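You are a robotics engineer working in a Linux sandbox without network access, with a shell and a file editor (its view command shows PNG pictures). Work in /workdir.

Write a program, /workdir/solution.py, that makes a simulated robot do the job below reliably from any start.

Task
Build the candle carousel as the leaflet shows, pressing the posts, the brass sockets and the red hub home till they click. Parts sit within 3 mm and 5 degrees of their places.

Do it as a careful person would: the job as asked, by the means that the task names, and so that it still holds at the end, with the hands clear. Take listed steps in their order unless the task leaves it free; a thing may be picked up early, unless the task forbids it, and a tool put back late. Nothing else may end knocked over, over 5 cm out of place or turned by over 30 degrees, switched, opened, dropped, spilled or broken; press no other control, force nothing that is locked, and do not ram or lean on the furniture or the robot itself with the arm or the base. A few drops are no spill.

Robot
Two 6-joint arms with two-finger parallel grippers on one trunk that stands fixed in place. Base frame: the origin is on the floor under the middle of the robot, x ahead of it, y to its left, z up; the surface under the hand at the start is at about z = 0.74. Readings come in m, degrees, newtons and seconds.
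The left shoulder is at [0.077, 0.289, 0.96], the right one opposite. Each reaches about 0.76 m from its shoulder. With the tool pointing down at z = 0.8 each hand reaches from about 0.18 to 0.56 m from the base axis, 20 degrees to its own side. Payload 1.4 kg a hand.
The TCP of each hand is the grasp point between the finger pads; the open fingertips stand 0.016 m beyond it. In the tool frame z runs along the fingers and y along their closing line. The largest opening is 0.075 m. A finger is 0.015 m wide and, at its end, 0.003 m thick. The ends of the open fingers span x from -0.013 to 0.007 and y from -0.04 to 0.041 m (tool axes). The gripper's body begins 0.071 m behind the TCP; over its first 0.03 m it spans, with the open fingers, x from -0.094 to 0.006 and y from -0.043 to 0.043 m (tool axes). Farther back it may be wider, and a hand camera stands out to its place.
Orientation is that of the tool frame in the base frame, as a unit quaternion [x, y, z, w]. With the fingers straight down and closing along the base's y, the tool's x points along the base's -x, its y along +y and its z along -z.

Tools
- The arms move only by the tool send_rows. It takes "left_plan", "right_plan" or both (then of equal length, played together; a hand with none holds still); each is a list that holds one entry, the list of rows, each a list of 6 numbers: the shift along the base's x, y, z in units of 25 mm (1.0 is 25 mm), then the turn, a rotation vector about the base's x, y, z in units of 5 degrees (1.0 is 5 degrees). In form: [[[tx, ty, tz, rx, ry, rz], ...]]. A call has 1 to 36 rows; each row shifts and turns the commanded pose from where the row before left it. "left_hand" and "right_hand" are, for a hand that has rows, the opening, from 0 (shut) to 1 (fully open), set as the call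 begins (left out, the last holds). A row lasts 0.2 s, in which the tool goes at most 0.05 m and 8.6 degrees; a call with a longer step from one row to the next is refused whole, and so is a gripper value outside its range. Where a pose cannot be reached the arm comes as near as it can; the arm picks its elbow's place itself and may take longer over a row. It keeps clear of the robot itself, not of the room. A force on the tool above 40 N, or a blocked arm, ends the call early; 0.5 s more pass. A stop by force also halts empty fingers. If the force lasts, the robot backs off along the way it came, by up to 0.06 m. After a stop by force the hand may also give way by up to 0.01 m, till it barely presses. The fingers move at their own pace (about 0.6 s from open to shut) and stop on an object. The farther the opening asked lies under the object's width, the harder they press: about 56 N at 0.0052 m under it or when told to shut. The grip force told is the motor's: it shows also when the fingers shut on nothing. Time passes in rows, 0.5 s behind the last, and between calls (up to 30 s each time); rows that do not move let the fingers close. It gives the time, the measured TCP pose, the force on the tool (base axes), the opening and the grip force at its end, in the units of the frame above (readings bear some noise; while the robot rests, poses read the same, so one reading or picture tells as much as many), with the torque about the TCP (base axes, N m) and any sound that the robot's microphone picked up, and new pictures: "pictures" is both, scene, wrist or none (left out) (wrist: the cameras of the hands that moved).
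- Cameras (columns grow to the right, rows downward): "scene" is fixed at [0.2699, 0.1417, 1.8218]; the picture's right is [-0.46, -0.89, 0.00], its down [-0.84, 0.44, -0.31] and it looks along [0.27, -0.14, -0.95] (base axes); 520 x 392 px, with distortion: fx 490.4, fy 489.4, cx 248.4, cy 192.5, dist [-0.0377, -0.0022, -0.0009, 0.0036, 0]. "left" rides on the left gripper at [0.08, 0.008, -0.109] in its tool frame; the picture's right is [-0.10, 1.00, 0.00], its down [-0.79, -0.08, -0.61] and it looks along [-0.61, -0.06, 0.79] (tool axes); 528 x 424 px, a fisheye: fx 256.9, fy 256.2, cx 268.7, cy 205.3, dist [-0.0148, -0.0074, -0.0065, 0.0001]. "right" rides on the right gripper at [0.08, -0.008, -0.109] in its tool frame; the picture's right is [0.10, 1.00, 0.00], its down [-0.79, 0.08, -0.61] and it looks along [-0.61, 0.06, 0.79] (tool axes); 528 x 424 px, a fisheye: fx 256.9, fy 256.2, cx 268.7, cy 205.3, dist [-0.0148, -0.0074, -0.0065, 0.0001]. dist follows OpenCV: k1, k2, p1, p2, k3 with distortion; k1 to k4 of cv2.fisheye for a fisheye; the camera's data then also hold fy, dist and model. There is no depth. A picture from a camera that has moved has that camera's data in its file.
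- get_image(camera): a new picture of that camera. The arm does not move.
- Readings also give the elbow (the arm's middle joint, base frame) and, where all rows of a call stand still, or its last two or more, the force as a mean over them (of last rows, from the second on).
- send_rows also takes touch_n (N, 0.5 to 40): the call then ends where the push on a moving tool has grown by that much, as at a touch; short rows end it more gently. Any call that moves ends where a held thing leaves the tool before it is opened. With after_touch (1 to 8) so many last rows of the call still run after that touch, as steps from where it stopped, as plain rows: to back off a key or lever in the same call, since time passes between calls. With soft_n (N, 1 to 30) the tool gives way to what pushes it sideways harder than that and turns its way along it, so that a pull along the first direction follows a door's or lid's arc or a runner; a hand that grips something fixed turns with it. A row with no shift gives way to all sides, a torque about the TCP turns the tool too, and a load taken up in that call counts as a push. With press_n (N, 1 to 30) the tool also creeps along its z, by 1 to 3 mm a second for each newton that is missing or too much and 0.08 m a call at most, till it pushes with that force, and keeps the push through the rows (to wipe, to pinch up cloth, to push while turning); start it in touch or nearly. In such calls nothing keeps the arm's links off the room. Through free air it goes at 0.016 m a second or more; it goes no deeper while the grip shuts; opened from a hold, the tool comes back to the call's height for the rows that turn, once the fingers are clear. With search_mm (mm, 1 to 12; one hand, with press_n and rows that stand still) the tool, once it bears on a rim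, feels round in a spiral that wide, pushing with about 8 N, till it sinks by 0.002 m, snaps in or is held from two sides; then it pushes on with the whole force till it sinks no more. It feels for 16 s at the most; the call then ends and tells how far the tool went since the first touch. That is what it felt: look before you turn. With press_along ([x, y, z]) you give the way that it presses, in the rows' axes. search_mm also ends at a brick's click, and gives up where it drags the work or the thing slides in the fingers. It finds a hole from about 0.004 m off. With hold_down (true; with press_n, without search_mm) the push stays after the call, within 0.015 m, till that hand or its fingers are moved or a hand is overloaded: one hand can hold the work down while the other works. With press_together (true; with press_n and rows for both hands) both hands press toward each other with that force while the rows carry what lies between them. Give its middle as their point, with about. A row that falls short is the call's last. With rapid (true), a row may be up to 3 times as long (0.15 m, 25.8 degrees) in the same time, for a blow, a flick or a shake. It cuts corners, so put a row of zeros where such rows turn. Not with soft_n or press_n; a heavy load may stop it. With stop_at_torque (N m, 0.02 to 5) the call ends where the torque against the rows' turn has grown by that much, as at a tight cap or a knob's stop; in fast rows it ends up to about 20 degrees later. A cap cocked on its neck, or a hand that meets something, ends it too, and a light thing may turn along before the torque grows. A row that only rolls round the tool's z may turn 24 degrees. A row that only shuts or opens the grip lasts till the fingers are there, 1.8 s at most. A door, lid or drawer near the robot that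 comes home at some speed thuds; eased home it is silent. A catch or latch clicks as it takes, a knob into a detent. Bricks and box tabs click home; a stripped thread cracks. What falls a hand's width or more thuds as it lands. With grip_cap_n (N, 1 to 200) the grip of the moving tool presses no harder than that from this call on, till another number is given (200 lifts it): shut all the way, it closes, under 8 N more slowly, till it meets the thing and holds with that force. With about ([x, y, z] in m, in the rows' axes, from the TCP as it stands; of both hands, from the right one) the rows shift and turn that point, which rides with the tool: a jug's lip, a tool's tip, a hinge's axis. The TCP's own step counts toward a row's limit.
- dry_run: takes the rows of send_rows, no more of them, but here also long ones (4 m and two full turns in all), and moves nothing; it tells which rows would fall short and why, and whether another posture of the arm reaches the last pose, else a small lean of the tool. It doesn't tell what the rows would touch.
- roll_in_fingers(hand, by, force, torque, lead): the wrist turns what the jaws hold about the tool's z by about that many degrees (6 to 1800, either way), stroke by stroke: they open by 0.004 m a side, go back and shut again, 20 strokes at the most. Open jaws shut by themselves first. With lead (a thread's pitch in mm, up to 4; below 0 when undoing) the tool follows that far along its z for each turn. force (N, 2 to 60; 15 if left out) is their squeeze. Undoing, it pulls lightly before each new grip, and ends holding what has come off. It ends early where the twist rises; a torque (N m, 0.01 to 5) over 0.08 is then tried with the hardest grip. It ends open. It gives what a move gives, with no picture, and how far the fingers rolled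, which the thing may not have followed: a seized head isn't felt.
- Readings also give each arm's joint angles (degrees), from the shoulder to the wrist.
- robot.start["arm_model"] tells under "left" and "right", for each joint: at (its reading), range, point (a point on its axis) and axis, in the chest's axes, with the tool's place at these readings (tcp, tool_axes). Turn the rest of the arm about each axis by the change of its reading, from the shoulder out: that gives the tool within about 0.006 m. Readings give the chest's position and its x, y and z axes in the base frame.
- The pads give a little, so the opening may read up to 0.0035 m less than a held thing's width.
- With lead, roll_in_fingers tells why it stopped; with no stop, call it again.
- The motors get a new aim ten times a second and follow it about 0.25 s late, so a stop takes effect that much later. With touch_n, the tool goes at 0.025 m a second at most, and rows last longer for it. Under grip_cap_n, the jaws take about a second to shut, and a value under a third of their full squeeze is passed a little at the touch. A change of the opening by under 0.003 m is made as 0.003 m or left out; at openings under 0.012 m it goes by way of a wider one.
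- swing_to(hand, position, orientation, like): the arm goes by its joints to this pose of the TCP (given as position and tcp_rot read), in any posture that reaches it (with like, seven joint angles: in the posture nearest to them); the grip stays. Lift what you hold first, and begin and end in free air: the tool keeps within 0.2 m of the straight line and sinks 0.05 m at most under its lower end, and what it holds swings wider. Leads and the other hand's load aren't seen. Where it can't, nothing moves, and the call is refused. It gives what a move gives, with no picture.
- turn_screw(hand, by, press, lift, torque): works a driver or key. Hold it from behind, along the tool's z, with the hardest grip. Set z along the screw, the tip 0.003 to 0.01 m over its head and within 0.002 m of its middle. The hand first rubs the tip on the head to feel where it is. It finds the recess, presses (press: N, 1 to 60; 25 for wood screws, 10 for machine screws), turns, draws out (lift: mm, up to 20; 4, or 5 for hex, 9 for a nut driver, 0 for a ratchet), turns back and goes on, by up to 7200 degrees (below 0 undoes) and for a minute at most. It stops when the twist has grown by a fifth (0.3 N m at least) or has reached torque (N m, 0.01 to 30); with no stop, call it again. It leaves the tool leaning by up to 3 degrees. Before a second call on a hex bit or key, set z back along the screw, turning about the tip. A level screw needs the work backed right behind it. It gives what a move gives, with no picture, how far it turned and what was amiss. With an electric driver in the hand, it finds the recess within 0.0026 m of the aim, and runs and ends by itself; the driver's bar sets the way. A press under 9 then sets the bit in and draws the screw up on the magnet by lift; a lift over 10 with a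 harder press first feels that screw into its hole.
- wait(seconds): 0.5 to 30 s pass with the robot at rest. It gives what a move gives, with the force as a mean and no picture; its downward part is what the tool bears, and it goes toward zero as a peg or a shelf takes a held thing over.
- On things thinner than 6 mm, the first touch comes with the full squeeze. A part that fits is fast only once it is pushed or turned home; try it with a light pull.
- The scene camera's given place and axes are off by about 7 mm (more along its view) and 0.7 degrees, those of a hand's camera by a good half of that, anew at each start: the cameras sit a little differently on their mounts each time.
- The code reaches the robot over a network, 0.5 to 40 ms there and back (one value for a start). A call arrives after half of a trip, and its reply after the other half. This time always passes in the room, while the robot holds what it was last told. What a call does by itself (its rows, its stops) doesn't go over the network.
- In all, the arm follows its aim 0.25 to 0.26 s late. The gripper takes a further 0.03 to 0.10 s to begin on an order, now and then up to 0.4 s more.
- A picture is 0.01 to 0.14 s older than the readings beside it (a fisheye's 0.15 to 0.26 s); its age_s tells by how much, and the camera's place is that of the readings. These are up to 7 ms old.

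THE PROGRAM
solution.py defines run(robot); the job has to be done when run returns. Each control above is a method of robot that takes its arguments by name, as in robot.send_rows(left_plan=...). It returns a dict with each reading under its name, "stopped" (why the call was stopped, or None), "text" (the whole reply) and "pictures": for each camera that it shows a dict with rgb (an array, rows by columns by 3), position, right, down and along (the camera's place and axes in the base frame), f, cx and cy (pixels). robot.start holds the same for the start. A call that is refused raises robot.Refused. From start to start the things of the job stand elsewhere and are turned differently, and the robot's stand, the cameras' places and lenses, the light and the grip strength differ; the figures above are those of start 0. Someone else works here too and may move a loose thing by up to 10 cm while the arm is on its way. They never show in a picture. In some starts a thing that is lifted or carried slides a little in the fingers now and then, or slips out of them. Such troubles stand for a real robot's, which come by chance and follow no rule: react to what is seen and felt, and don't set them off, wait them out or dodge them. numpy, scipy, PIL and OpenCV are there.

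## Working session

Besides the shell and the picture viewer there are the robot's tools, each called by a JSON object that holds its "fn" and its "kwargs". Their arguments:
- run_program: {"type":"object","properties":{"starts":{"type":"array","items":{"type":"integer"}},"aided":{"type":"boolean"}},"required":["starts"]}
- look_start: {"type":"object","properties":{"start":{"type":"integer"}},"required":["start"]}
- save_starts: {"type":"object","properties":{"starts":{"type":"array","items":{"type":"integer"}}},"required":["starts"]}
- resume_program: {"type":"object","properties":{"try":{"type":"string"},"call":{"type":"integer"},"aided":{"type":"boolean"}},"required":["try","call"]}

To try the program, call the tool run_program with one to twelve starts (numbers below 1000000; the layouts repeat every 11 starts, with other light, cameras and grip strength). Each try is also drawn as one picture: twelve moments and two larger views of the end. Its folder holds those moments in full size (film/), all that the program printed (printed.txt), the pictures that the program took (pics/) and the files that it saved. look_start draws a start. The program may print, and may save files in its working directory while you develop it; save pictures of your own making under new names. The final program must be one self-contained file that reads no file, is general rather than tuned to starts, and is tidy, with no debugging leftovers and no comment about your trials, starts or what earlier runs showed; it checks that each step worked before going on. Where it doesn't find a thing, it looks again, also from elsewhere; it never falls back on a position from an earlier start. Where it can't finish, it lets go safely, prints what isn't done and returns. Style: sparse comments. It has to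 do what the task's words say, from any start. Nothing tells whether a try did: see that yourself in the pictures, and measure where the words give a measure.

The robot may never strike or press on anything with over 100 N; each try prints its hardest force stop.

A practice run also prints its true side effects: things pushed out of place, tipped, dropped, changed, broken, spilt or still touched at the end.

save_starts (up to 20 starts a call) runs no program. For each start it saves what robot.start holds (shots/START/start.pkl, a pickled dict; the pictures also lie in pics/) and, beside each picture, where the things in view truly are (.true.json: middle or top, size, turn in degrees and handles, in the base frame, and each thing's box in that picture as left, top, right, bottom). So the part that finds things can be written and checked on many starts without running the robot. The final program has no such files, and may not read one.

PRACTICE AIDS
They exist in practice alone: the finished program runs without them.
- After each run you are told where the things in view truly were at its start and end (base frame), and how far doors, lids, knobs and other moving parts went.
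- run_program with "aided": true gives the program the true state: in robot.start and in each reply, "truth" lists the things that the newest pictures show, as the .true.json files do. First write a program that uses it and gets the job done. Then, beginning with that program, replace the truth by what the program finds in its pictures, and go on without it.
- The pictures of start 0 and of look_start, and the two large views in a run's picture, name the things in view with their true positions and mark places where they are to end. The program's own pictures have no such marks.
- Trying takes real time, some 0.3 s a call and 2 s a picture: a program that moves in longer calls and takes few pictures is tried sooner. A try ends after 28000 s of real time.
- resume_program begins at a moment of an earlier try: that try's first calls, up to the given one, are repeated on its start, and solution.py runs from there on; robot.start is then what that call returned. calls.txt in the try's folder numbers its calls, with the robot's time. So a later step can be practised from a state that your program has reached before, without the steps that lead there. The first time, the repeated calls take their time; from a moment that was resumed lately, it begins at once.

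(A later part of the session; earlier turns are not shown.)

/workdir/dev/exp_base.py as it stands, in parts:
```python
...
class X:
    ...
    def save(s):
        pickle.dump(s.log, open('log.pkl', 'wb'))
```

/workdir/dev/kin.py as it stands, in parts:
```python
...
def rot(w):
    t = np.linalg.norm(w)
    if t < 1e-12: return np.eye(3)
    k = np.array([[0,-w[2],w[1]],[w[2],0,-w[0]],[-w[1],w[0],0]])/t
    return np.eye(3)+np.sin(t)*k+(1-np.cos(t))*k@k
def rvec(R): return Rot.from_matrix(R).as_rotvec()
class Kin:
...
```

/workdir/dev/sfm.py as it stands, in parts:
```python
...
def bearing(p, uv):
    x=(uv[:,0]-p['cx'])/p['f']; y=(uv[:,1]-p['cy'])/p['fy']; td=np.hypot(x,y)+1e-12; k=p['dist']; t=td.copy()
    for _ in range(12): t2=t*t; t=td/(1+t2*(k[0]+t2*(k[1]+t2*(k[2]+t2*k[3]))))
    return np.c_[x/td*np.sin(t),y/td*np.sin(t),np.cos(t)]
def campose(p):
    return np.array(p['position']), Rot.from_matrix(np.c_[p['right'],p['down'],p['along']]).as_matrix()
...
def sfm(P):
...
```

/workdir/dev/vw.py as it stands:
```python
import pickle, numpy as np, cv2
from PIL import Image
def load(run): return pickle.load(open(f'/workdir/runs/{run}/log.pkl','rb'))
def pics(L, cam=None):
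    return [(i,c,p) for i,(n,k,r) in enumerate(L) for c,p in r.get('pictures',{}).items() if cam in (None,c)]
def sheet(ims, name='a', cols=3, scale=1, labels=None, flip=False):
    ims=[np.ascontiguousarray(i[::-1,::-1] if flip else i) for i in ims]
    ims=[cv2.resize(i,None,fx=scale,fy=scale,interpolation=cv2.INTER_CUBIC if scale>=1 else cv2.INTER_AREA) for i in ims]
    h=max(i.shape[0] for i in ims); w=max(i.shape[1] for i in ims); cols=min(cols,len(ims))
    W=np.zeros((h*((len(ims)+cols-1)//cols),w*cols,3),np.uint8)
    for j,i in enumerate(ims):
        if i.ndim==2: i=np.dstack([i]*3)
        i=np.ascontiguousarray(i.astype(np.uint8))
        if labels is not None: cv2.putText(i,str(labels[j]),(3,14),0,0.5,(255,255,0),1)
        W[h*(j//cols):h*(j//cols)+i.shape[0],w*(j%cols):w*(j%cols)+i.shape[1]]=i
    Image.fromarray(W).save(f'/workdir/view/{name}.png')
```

View /workdir/view/a.png

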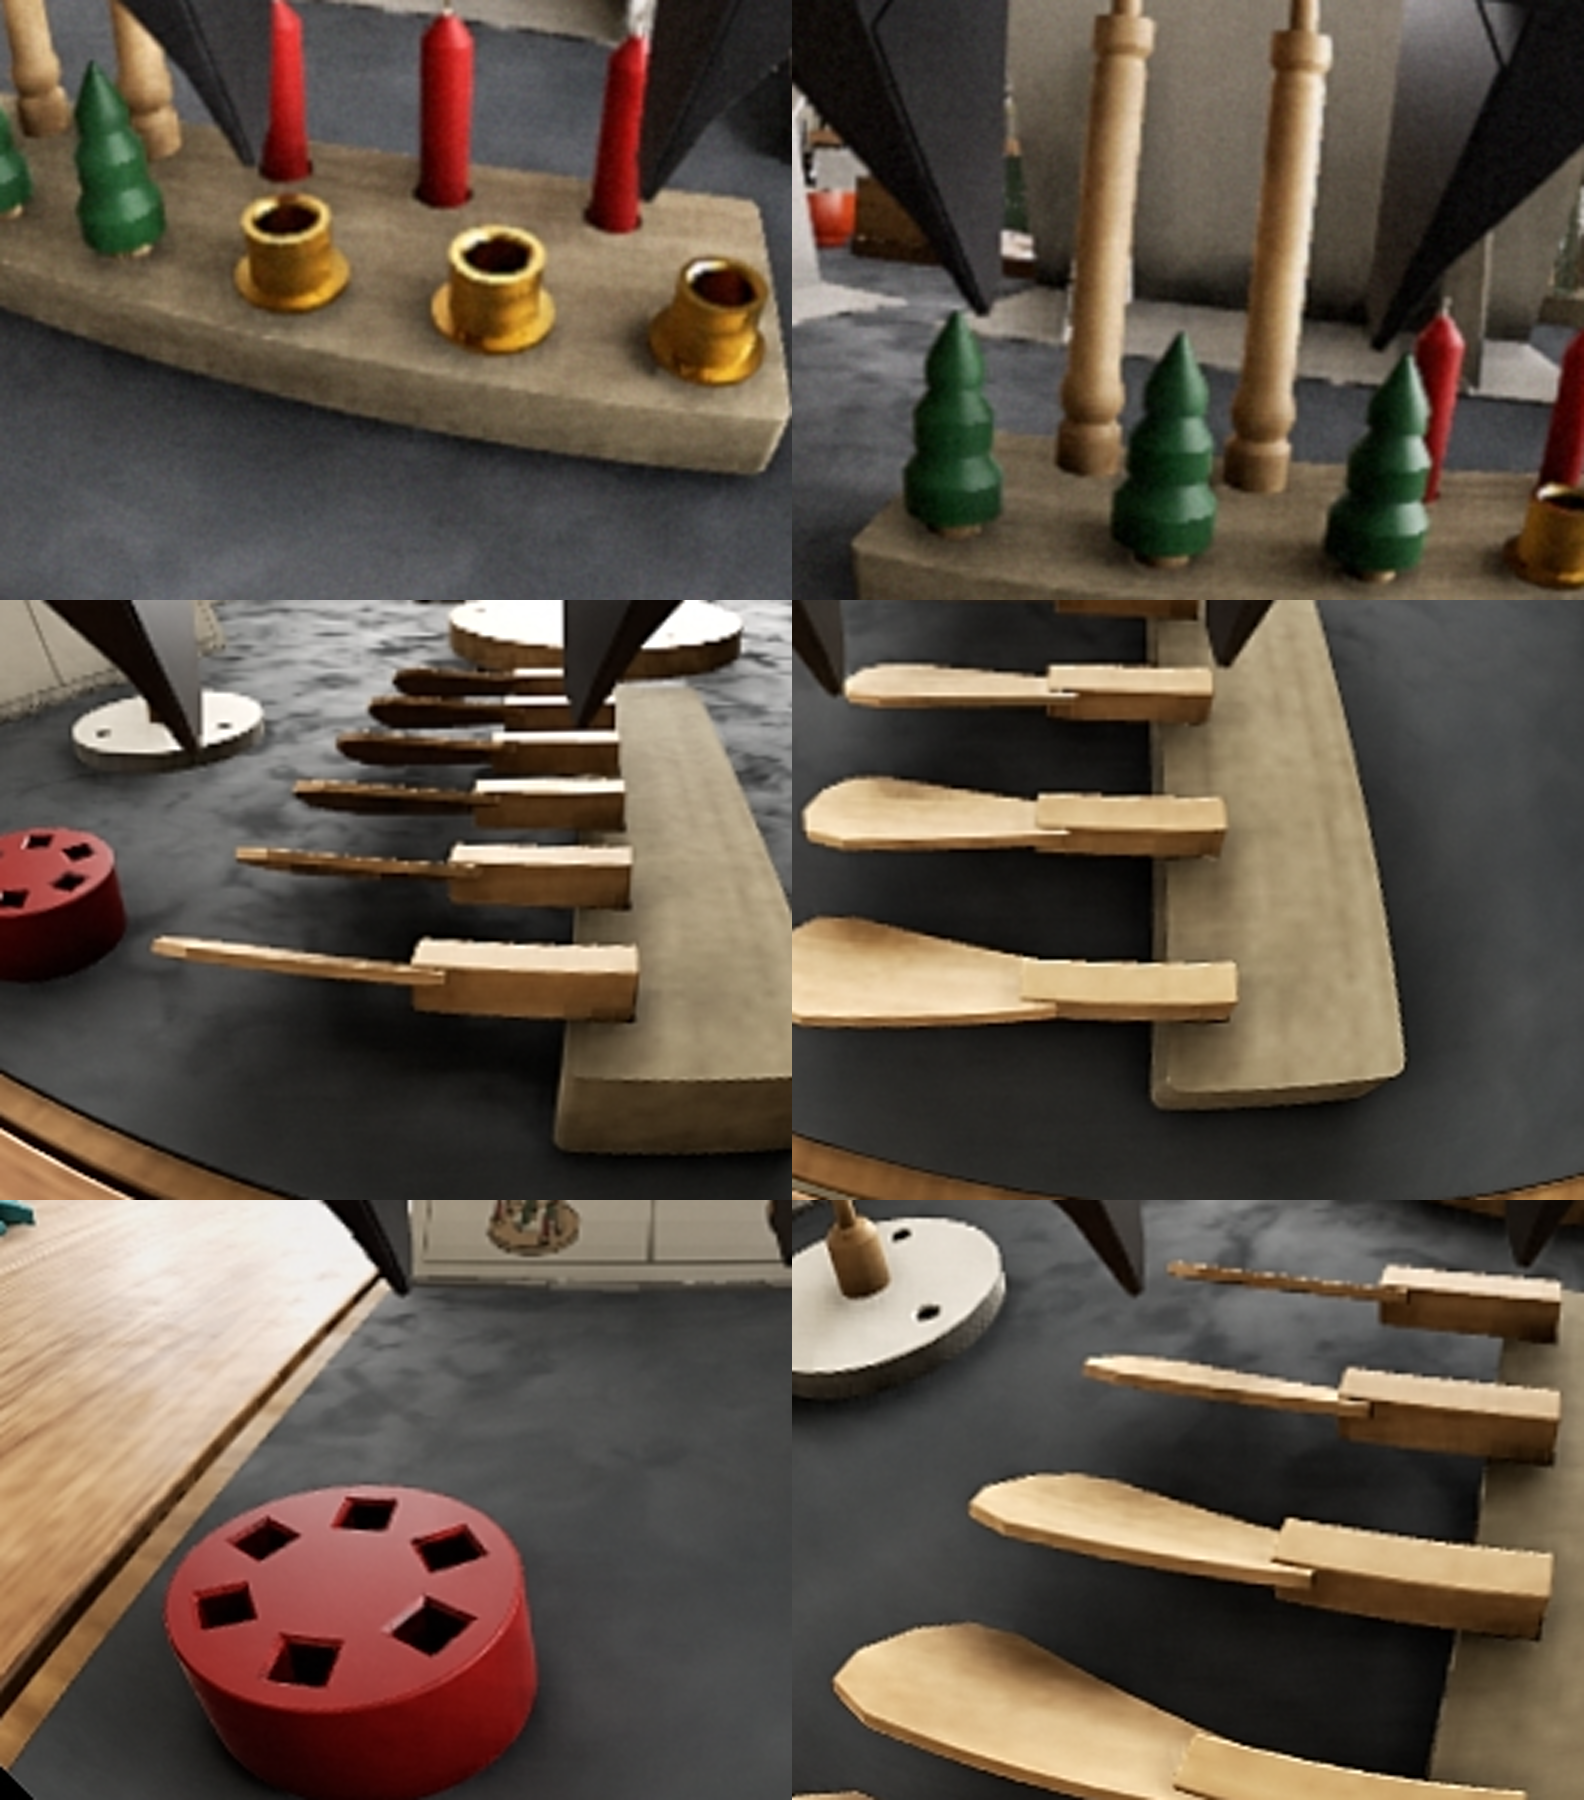

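```bash
cd /workdir/dev; export OMP_NUM_THREADS=1 OPENBLAS_NUM_THREADS=1; sleep 45; cat /tmp/sfm.log; cat > an3.py <<'EOF'
from sfm import *
from scipy.optimize import least_squares
np.set_printoptions(precision=2,suppress=True,linewidth=170)
def gtau(K,q):
    p,R,Jm,P=K.fk(q,True); A=Jm[3:].T
    coms=[(1,(P[1]+P[2])/2,1.4),(2,(P[2]+P[3])/2,1.0),(3,(P[3]+P[4])/2,0.45),(4,(P[4]+P[5])/2,0.35),(5,p+R@[-0.04,0,-0.1],0.8)]
    t=np.zeros(6)
    for l,c,m in coms:
        for j in range(l+1): t[j]+=A[j]@np.cross(c-P[j],[0,0,-9.81*m])
    return t
run=sys.argv[1]
L=load(run); S=pickle.load(open(f'/workdir/runs/{run}/sfm.pkl','rb')); out={}
for h in ('left','right'):
    K=Kin(L[0][2],h); idx,c,R,X,cnt=S[h]
    q=np.array([np.radians(np.array(L[i][2][h+'_joint angles'])[J]) for i in idx]); qc=np.array([L[i][1]['qc'] for i in idx])
    cp=[campose(L[i][2]['pictures'][h]) for i in idx]
    fk=[K.fk(x) for x in q]; mt=np.mean([B.T@(a[0]-p) for a,(p,B) in zip(cp,fk)],0); mR=Rot.from_matrix([B.T@a[1] for a,(p,B) in zip(cp,fk)]).mean().as_matrix()
    print(h,'mount',mt*1000,'\n',(mR.T*1000))
    G=np.array([gtau(K,x) for x in q])
    sim=lambda x,c_,R_:(c.mean(0)+rot(x[15:18])@(c_-c.mean(0))*(1+x[18])+x[12:15],rot(x[15:18])@R_)
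    def res(x):
        o=[]
        for i in range(len(q)):
            p,B=K.fk(q[i]+x[:6]+x[19:25]*G[i]+x[25:31]*np.clip((qc[i]-q[i])/0.005,-1,1)); pc=p+B@(mt+x[6:9]); Rc=B@rot(x[9:12])@mR
            cc,RR=sim(x,c[i],R[i])
            o.append(np.r_[(pc-cc)*1000,np.degrees(rvec(Rc@RR.T))*5]*(cnt[i]>40))
        return np.r_[np.ravel(o),x[:6]/0.05,x[6:9]/0.008,x[9:12]/0.015,x[12:15]/0.3,x[15:19]/0.3,x[19:25]/0.01,x[25:31]/0.01]
    s=least_squares(res,np.zeros(31),loss='soft_l1',x_scale=0.01,max_nfev=15); r=s.fun[:6*len(q)].reshape(-1,6); x=s.x
    print(h,'rms mm',r[:,:3].std(0),'deg',r[:,3:].std(0)/5,'cnt',cnt.min())
    print('   off',np.degrees(x[:6]),'mount',x[6:9]*1000,np.degrees(x[9:12]),'scale %.3f'%x[18],'\n   sag deg/Nm',np.degrees(x[19:25]),'lash',np.degrees(x[25:31]))
    print('   worst',[(idx[i],round(np.abs(r[i]).max(),1)) for i in np.argsort(-np.abs(r).max(1))[:4]])
    for j,i in enumerate(idx): out[i]=sim(x,c[j],R[j])+(h,)
    XX=np.array([sim(x,p,np.eye(3))[0] for p in X]); t=XX[(abs(XX[:,2]-0.74)<0.012)&(abs(XX[:,0]-0.45)<0.2)&(abs(XX[:,1])<0.6)]
    print('   table z',np.median(t[:,2])*1000,len(t))
pickle.dump(out,open(f'/workdir/runs/{run}/poses.pkl','wb'))
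EOF
python3 an3.py 006_start28
```

```text
tracks 2262 obs 11510 median res 0.11565174388054528 per cam min 58
tracks 1521 obs 7571 median res 0.18938691143658565 per cam min 6
left mount [  80.01    7.48 -108.86] 
 [[ -96.61  995.32   -0.03]
 [-786.61  -76.37 -612.72]
 [-609.85  -59.17  790.3 ]]
left rms mm [0.29 0.36 0.5 ] deg [0.07 0.08 0.09] cnt 58
   off [ 0.05  0.43 -0.4   1.3   0.51  1.18] mount [ 3.12  2.23 -6.19] [ 0.27  0.07 -0.15] scale 0.020 
   sag deg/Nm [ 0.    0.06  0.    0.32  0.3  -0.  ] lash [-0.15 -0.09 -0.02 -0.07 -0.15 -0.06]
   worst [(46, np.float64(1.1)), (53, np.float64(1.0)), (42, np.float64(0.9)), (34, np.float64(0.9))]
   table z 737.213822100718 483
right mount [  78.67   -8.47 -109.23] 
 [[  98.44  995.14    0.29]
 [-786.81   78.01 -612.24]
 [-609.29   60.04  790.67]]
right rms mm [0.52 0.4  0.38] deg [0.06 0.07 0.09] cnt 6
   off [ 0.04 -0.03  0.27  1.32 -1.8  -2.82] mount [ 5.53  0.86 -0.47] [ 0.42 -0.03 -0.22] scale 0.026 
   sag deg/Nm [ 0.    0.04  0.05  0.16  0.48 -0.  ] lash [-0.18 -0.08 -0.   -0.09 -0.17 -0.04]
   worst [(13, np.float64(1.7)), (11, np.float64(1.4)), (18, np.float64(0.9)), (12, np.float64(0.8))]
   table z 744.1882217033699 47
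```

```bash
cd /workdir/dev; cat > rect.py <<'EOF'
from sfm import *
def proj(p,c,R,X):
    v=(X-c)@R; r=np.hypot(v[...,0],v[...,1])+1e-12; t=np.arctan2(r,v[...,2]); k=p['dist']; t2=t*t
    d=t*(1+t2*(k[0]+t2*(k[1]+t2*(k[2]+t2*k[3]))))/r
    return np.stack([p['cx']+p['f']*v[...,0]*d,p['cy']+p['fy']*v[...,1]*d],-1)
def rect(p,c,R,o,a,b,ar,br,s=8,grid=5,gain=1.0):
    A,B=np.meshgrid(np.arange(ar[0],ar[1],1/s),np.arange(br[1],br[0],-1/s))
    uv=proj(p,c,R,np.array(o)+A[...,None]*np.array(a)/1000+B[...,None]*np.array(b)/1000).astype(np.float32)
    im=cv2.remap(p['rgb'],uv[...,0],uv[...,1],cv2.INTER_CUBIC); im=(255*(im/255)**(1/gain)).astype(np.uint8); ov=im.copy()
    for x in range(int(np.ceil(ar[0]/grid))*grid,ar[1],grid):
        u=int(round((x-ar[0])*s)); cv2.line(ov,(u,0),(u,9999),(0,255,255) if x%(2*grid)==0 else (0,110,110),1)
    for y in range(int(np.ceil(br[0]/grid))*grid,br[1],grid):
        v=int(round((br[1]-y)*s)); cv2.line(ov,(0,v),(9999,v),(0,255,255) if y%(2*grid)==0 else (0,110,110),1)
    im=cv2.addWeighted(im,0.7,ov,0.3,0)
    for x in range(int(np.ceil(ar[0]/grid/2))*grid*2,ar[1],grid*2): cv2.putText(im,str(x),(int((x-ar[0])*s)+1,im.shape[0]-3),0,0.38,(255,255,0),1)
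    for y in range(int(np.ceil(br[0]/grid/2))*grid*2,br[1],grid*2): cv2.putText(im,str(y),(1,int((br[1]-y)*s)-2),0,0.38,(255,255,0),1)
    return im
L=load('006_start28'); PO=pickle.load(open('/workdir/runs/006_start28/poses.pkl','rb'))
def cam(i): c,R,h=PO[i]; return L[i][2]['pictures'][h],c,R
def top(i,o,rad,yaw=0,rb=None,**k):
    y=np.radians(yaw); rb=rb or rad
    return rect(*cam(i),o,[np.cos(y),np.sin(y),0],[-np.sin(y),np.cos(y),0],(-rad,rad),(-rb,rb),**k)
def side(i,o,rad,zr,**k):
    p,c,R=cam(i); d=np.array(o)-c; a=np.cross(d,[0,0,1]); a/=np.linalg.norm(a)
    return rect(p,c,R,o,a,[0,0,1],(-rad,rad),zr,**k)
def blobs(i,X,r=7):
    p,c,R=cam(i); g=p['rgb'].astype(float).mean(2); return proj(p,c,R,X)
def tri(obs):
    A=np.zeros((3,3));b=np.zeros(3)
    for i,uv in obs:
        p,c,R=cam(i); d=R@bearing(p,np.array([uv],float))[0]; M=np.eye(3)-np.outer(d,d); A+=M;b+=M@c
    return np.linalg.solve(A,b)
def spot(ids,X,rad=0.007,n=4):
    X=np.array(X,float)
    for it in range(n):
        obs=[]
        for i in ids:
            p,c,R=cam(i); g=np.mgrid[-1:1:41j,-1:1:41j].reshape(2,-1).T; g=g[np.hypot(*g.T)<1]; P=X+np.c_[g*rad,0*g[:,0]]
            uv=proj(p,c,R,P).astype(np.float32); v=cv2.remap(p['rgb'][...,0].astype(np.float32),uv[None,:,0],uv[None,:,1],1)[0]
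            w=np.clip((np.percentile(v,75)*0.8-v)/(np.percentile(v,75)*0.3),0,1); obs.append((i,proj(p,c,R,(P*w[:,None]).sum(0)/w.sum())))
        X=tri(obs)
    return X
EOF
python3 -c "
from rect import *
sheet([top(24,[0.464,-0.04,0.765],125,s=3,grid=10),top(40,[0.39,-0.07,0.758],125,s=3,grid=10),top(8,[0.397,-0.315,0.755],110,-78,60,s=3.4,grid=10),top(50,[0.586,0.194,0.748],65,s=5.7,grid=10,rb=35),top(12,[0.56,-0.35,0.765],170,98,80,s=2.2,grid=10),top(45,[0.38,0.27,0.76],160,96,80,s=2.3,grid=10)],cols=2)
"
```

```text
(no output)
```

View /workdir/view/a.png

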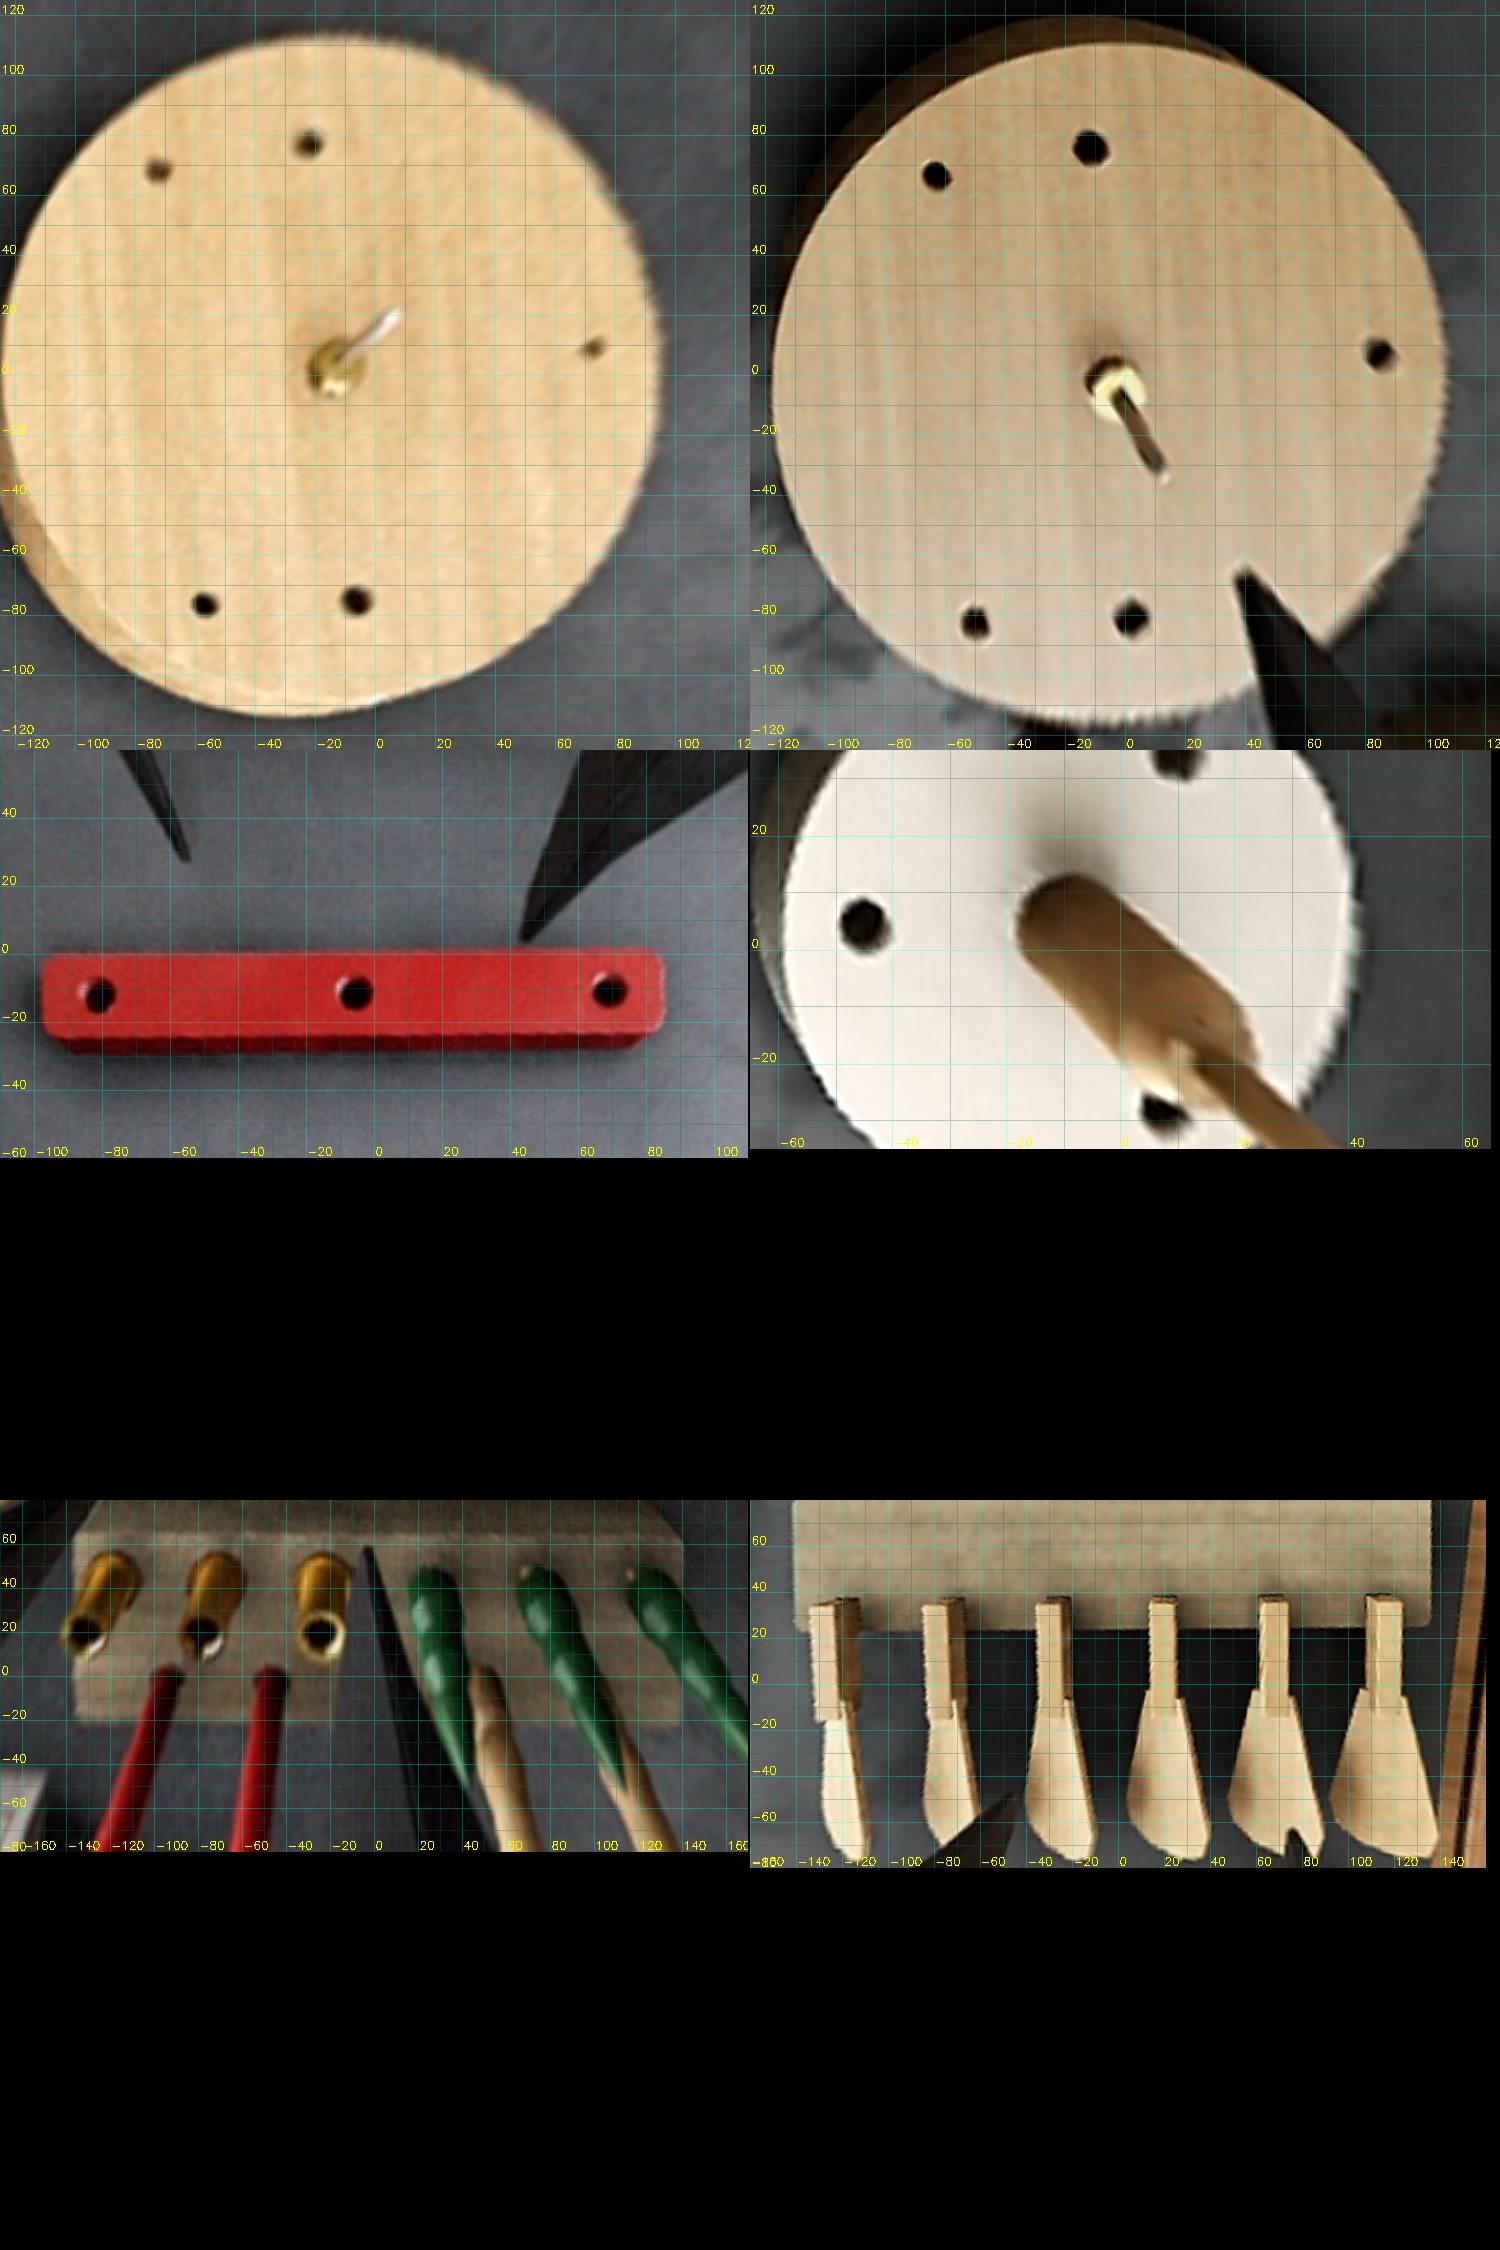

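```bash
cd /workdir/dev; python3 -c "
from rect import *
np.set_printoptions(precision=2,suppress=True,linewidth=170)
def rep(n,H):
    H=np.array(H)*1000; print(n,H.round(1).tolist()); return H
B=np.array([0.39,-0.07,0.758])
H=rep('baseL',[spot([33,34,36,40,41,55],B+np.r_[v,0]/1000,0.009) for v in ([-11,76],[2,-81],[-63,66],[-50,-82],[85,7])]); c=(H[0]+H[1])/2; print(c,np.linalg.norm(H-c,axis=1))
H=rep('baseR',[spot([27,35] if k!=2 else [27,35],B+np.r_[v,0]/1000,0.011) for k,v in enumerate(([-11,76],[2,-81],[85,7]))])
H=rep('bar',[spot([7,8,9,10,11],np.array([0.397,-0.315,0.755])+rot([0,0,np.radians(-78)])@[v/1000,-0.011,0],0.010) for v in (-81,-6,69)]); print(np.linalg.norm(H-H[1],axis=1))
T=np.array([0.586,0.194,0.748])
H=rep('tt',[spot(ids,T+np.r_[v,0]/1000,0.008) for ids,v in (([49,50,51,52,53],[-45,4]),([49,50,51,53,55],[10,34]),([49,52,53],[8,-28]))]); c=H.mean(0); print(c,np.linalg.norm(H-c,axis=1))
sheet([top(50,[0.555,0.33,0.762],40,s=7),top(51,[0.555,0.33,0.762],40,s=7)])
"
```

```text
baseL [[377.1, 7.3, 760.4], [390.7, -147.7, 760.4], [326.2, -1.5, 761.3], [339.2, -149.0, 760.6], [473.4, -61.8, 759.2]]
[383.89 -70.21 760.37] [77.82 77.82 89.73 90.62 89.94]
baseR [[373.5, 18.7, 754.8], [nan, nan, nan], [471.2, -56.3, 757.7]]
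bar [[370.6, -235.9, 750.3], [388.2, -311.8, 747.7], [403.0, -388.0, 753.0]]
[77.95  0.   77.82]
tt [[542.2, 196.4, 746.0], [nan, nan, nan], [596.8, 162.2, 744.5]]
[nan nan nan] [nan nan nan]/workdir/dev/rect.py:40: RuntimeWarning: divide by zero encountered in divide
  w=np.clip((np.percentile(v,75)*0.8-v)/(np.percentile(v,75)*0.3),0,1); obs.append((i,proj(p,c,R,(P*w[:,None]).sum(0)/w.sum())))
/workdir/dev/rect.py:40: RuntimeWarning: invalid value encountered in divide
  w=np.clip((np.percentile(v,75)*0.8-v)/(np.percentile(v,75)*0.3),0,1); obs.append((i,proj(p,c,R,(P*w[:,None]).sum(0)/w.sum())))
```

View /workdir/view/a.png

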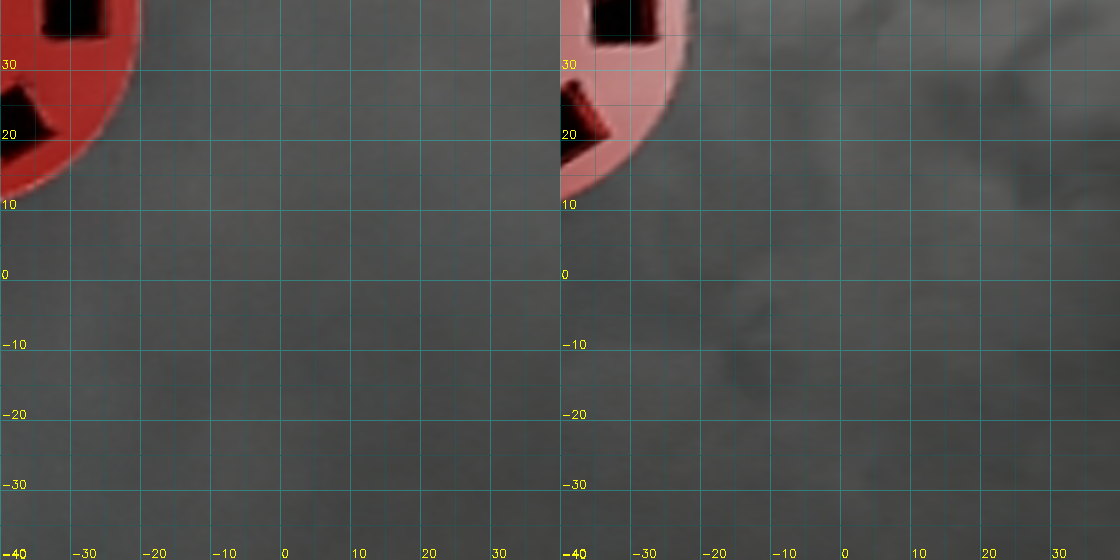

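```bash
cd /workdir/dev; cat >> rect.py <<'EOF'
for i,(c,R,h) in list(PO.items()): PO[i]=(c+(np.array([6,0,2.8]) if h=='left' else np.array([8.8,-3.2,1.5]))/1000,R,h)
def row(ims,name='a'):
    H=max(i.shape[0] for i in ims); Image.fromarray(np.hstack([np.pad(i,((H-i.shape[0],0),(0,4),(0,0))) for i in ims])).save(f'/workdir/view/{name}.png')
EOF
python3 -c "
from rect import *
k=dict(s=7,gain=1.4)
row([side(20,[0.571,-0.252,0.74],16,(0,175),**k),side(22,[0.571,-0.252,0.74],16,(0,175),**k),side(20,[0.523,-0.284,0.74],18,(0,90),**k),side(21,[0.523,-0.284,0.74],18,(0,90),**k),side(15,[0.592,-0.401,0.74],14,(0,90),**k),side(15,[0.5436,-0.4325,0.74],20,(0,90),**k),side(14,[0.5436,-0.4325,0.74],20,(0,90),**k)])
k=dict(s=6,gain=1.4)
row([side(51,[0.586,0.194,0.74],58,(-25,180),**k),side(26,[0.39,-0.07,0.74],16,(10,70),**k),np.vstack([top(50,[0.511,0.369,0.7648],35,s=6),top(51,[0.511,0.369,0.7648],35,s=6),side(46,[0.511,0.369,0.74],35,(-15,45),**k)])],'b')
"
```

```text
(no output)
```

View /workdir/view/a.png

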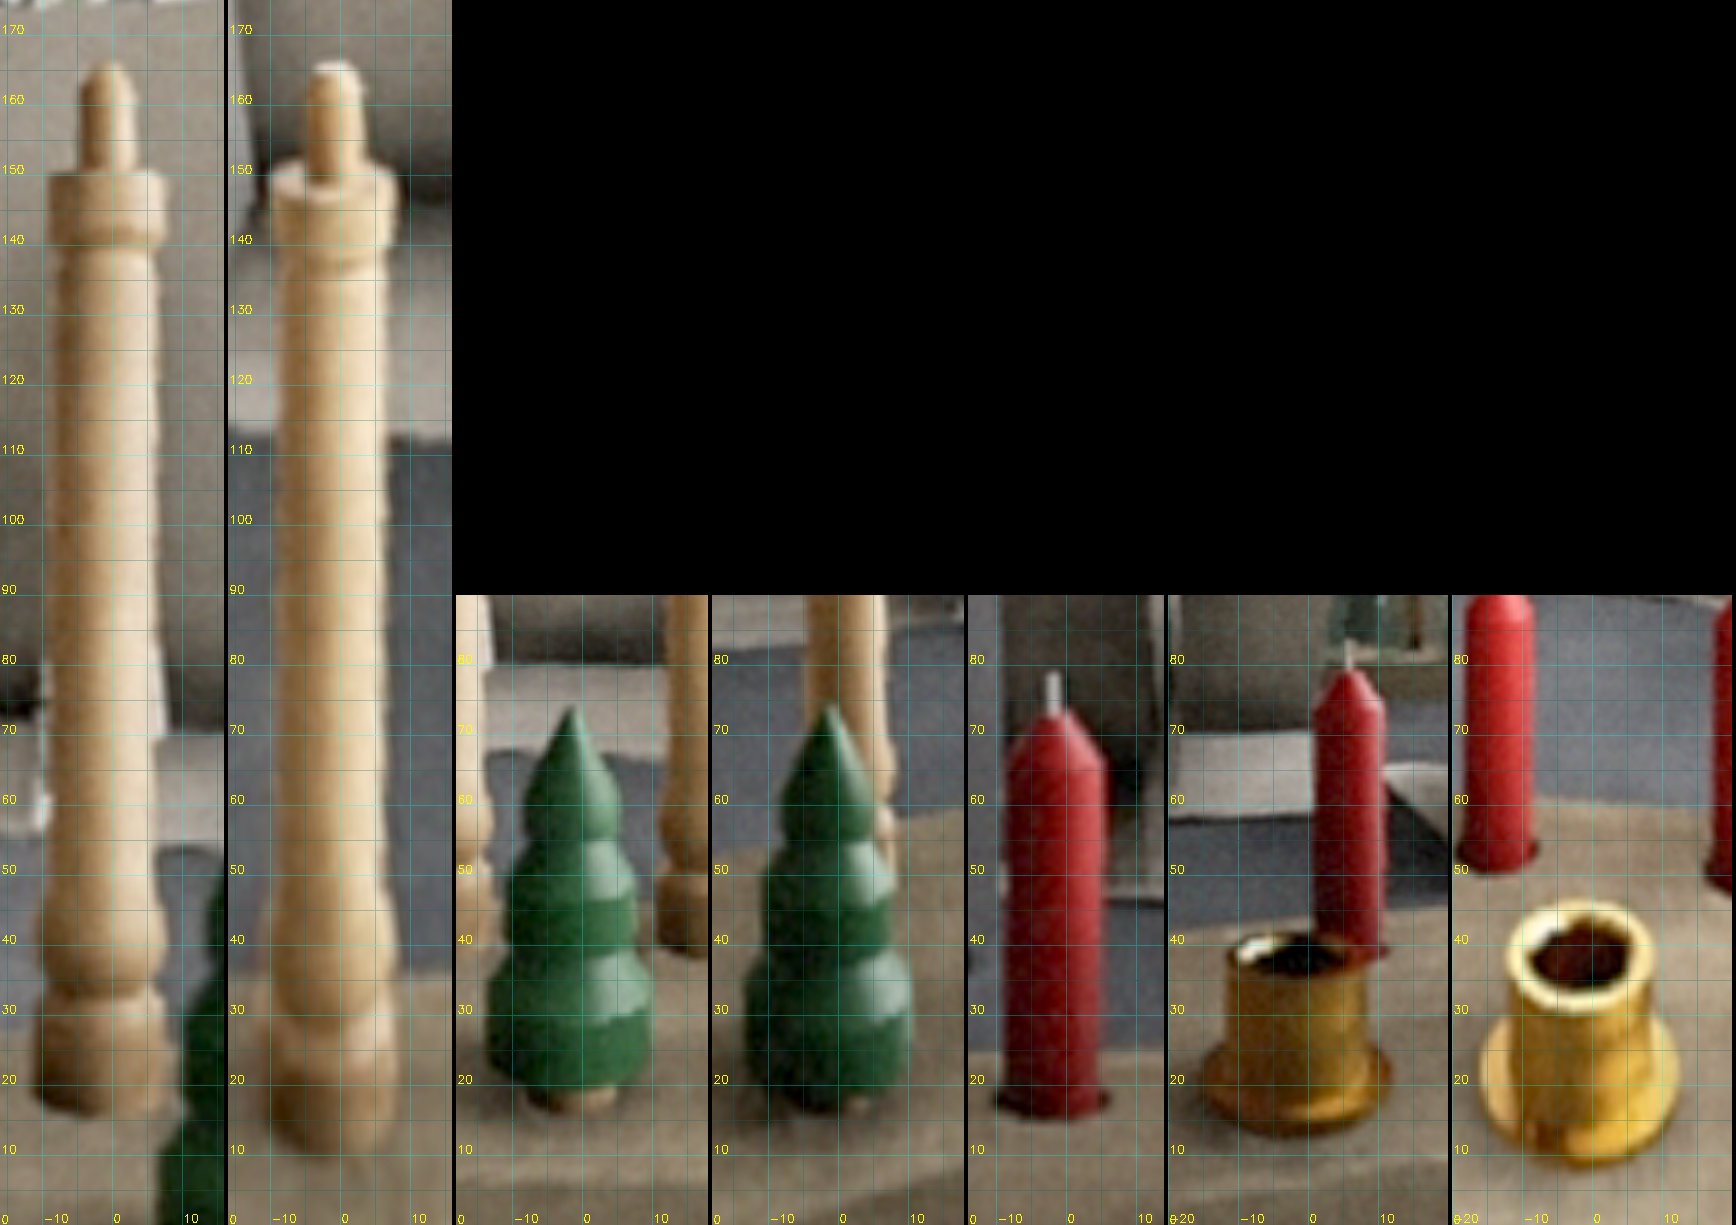

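View /workdir/view/b.png

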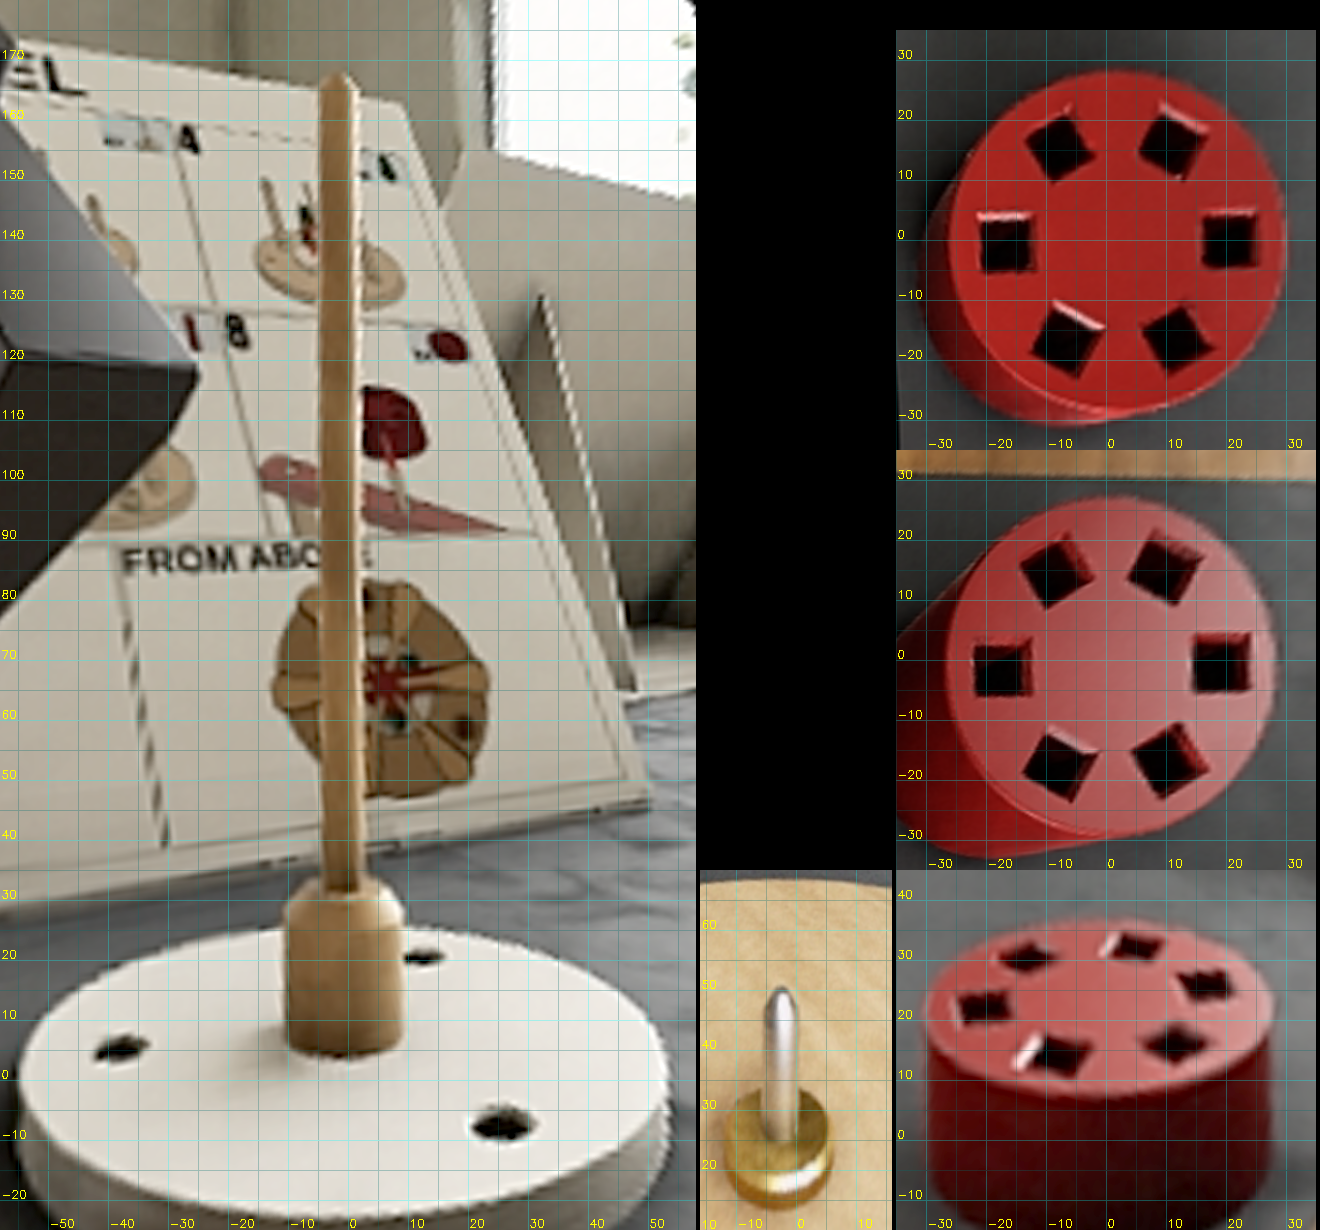

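```bash
cd /workdir/dev; python3 -c "
from rect import *
np.set_printoptions(precision=1,suppress=True,linewidth=170)
y=np.radians(6.3); a=np.array([np.cos(y),np.sin(y),0]); b=np.array([-np.sin(y),np.cos(y),0]); z=np.array([0,0,1.])
V=np.array([0.393,0.336,0.74]); k=dict(s=6,gain=1.3)
v=lambda i,off,V=V:rect(*cam(i),V+b*off,a,z,(-100,60),(-5,50),**k)
t=lambda i,h,V=V:rect(*cam(i),V+z*h,a,b,(-100,60),(-27,28),**k)
V0=np.array([0.388,0.38,0.74]); V2=np.array([0.398,0.291,0.74]); V5=np.array([0.414,0.157,0.74])
sheet([v(46,0.005,V0),v(48,-0.005,V5),t(45,0.032,V2),t(47,0.032,V0),t(47,0.020,V0),t(44,0.032,V2)],cols=2)
"
python3 -c "
from vw import *
L=load('006_start28'); g=lambda i:list(L[i][2]['pictures'].values())[0]['rgb']
def gr(i):
    im=g(i)[150:380,70:470]; im=(255*(im/255)**0.55).astype(np.uint8); im=cv2.resize(im,None,fx=2,fy=2,interpolation=cv2.INTER_CUBIC)
    for x in range(100,470,50): cv2.putText(im,'|%d'%x,((x-70)*2,12),0,0.4,(255,255,0))
    for y in range(200,380,50): cv2.putText(im,'_%d'%y,(0,(y-150)*2),0,0.4,(255,255,0))
    return im
sheet([gr(39),gr(31),gr(26),gr(35)],'b',cols=2)
"
```

```text
(no output)
```

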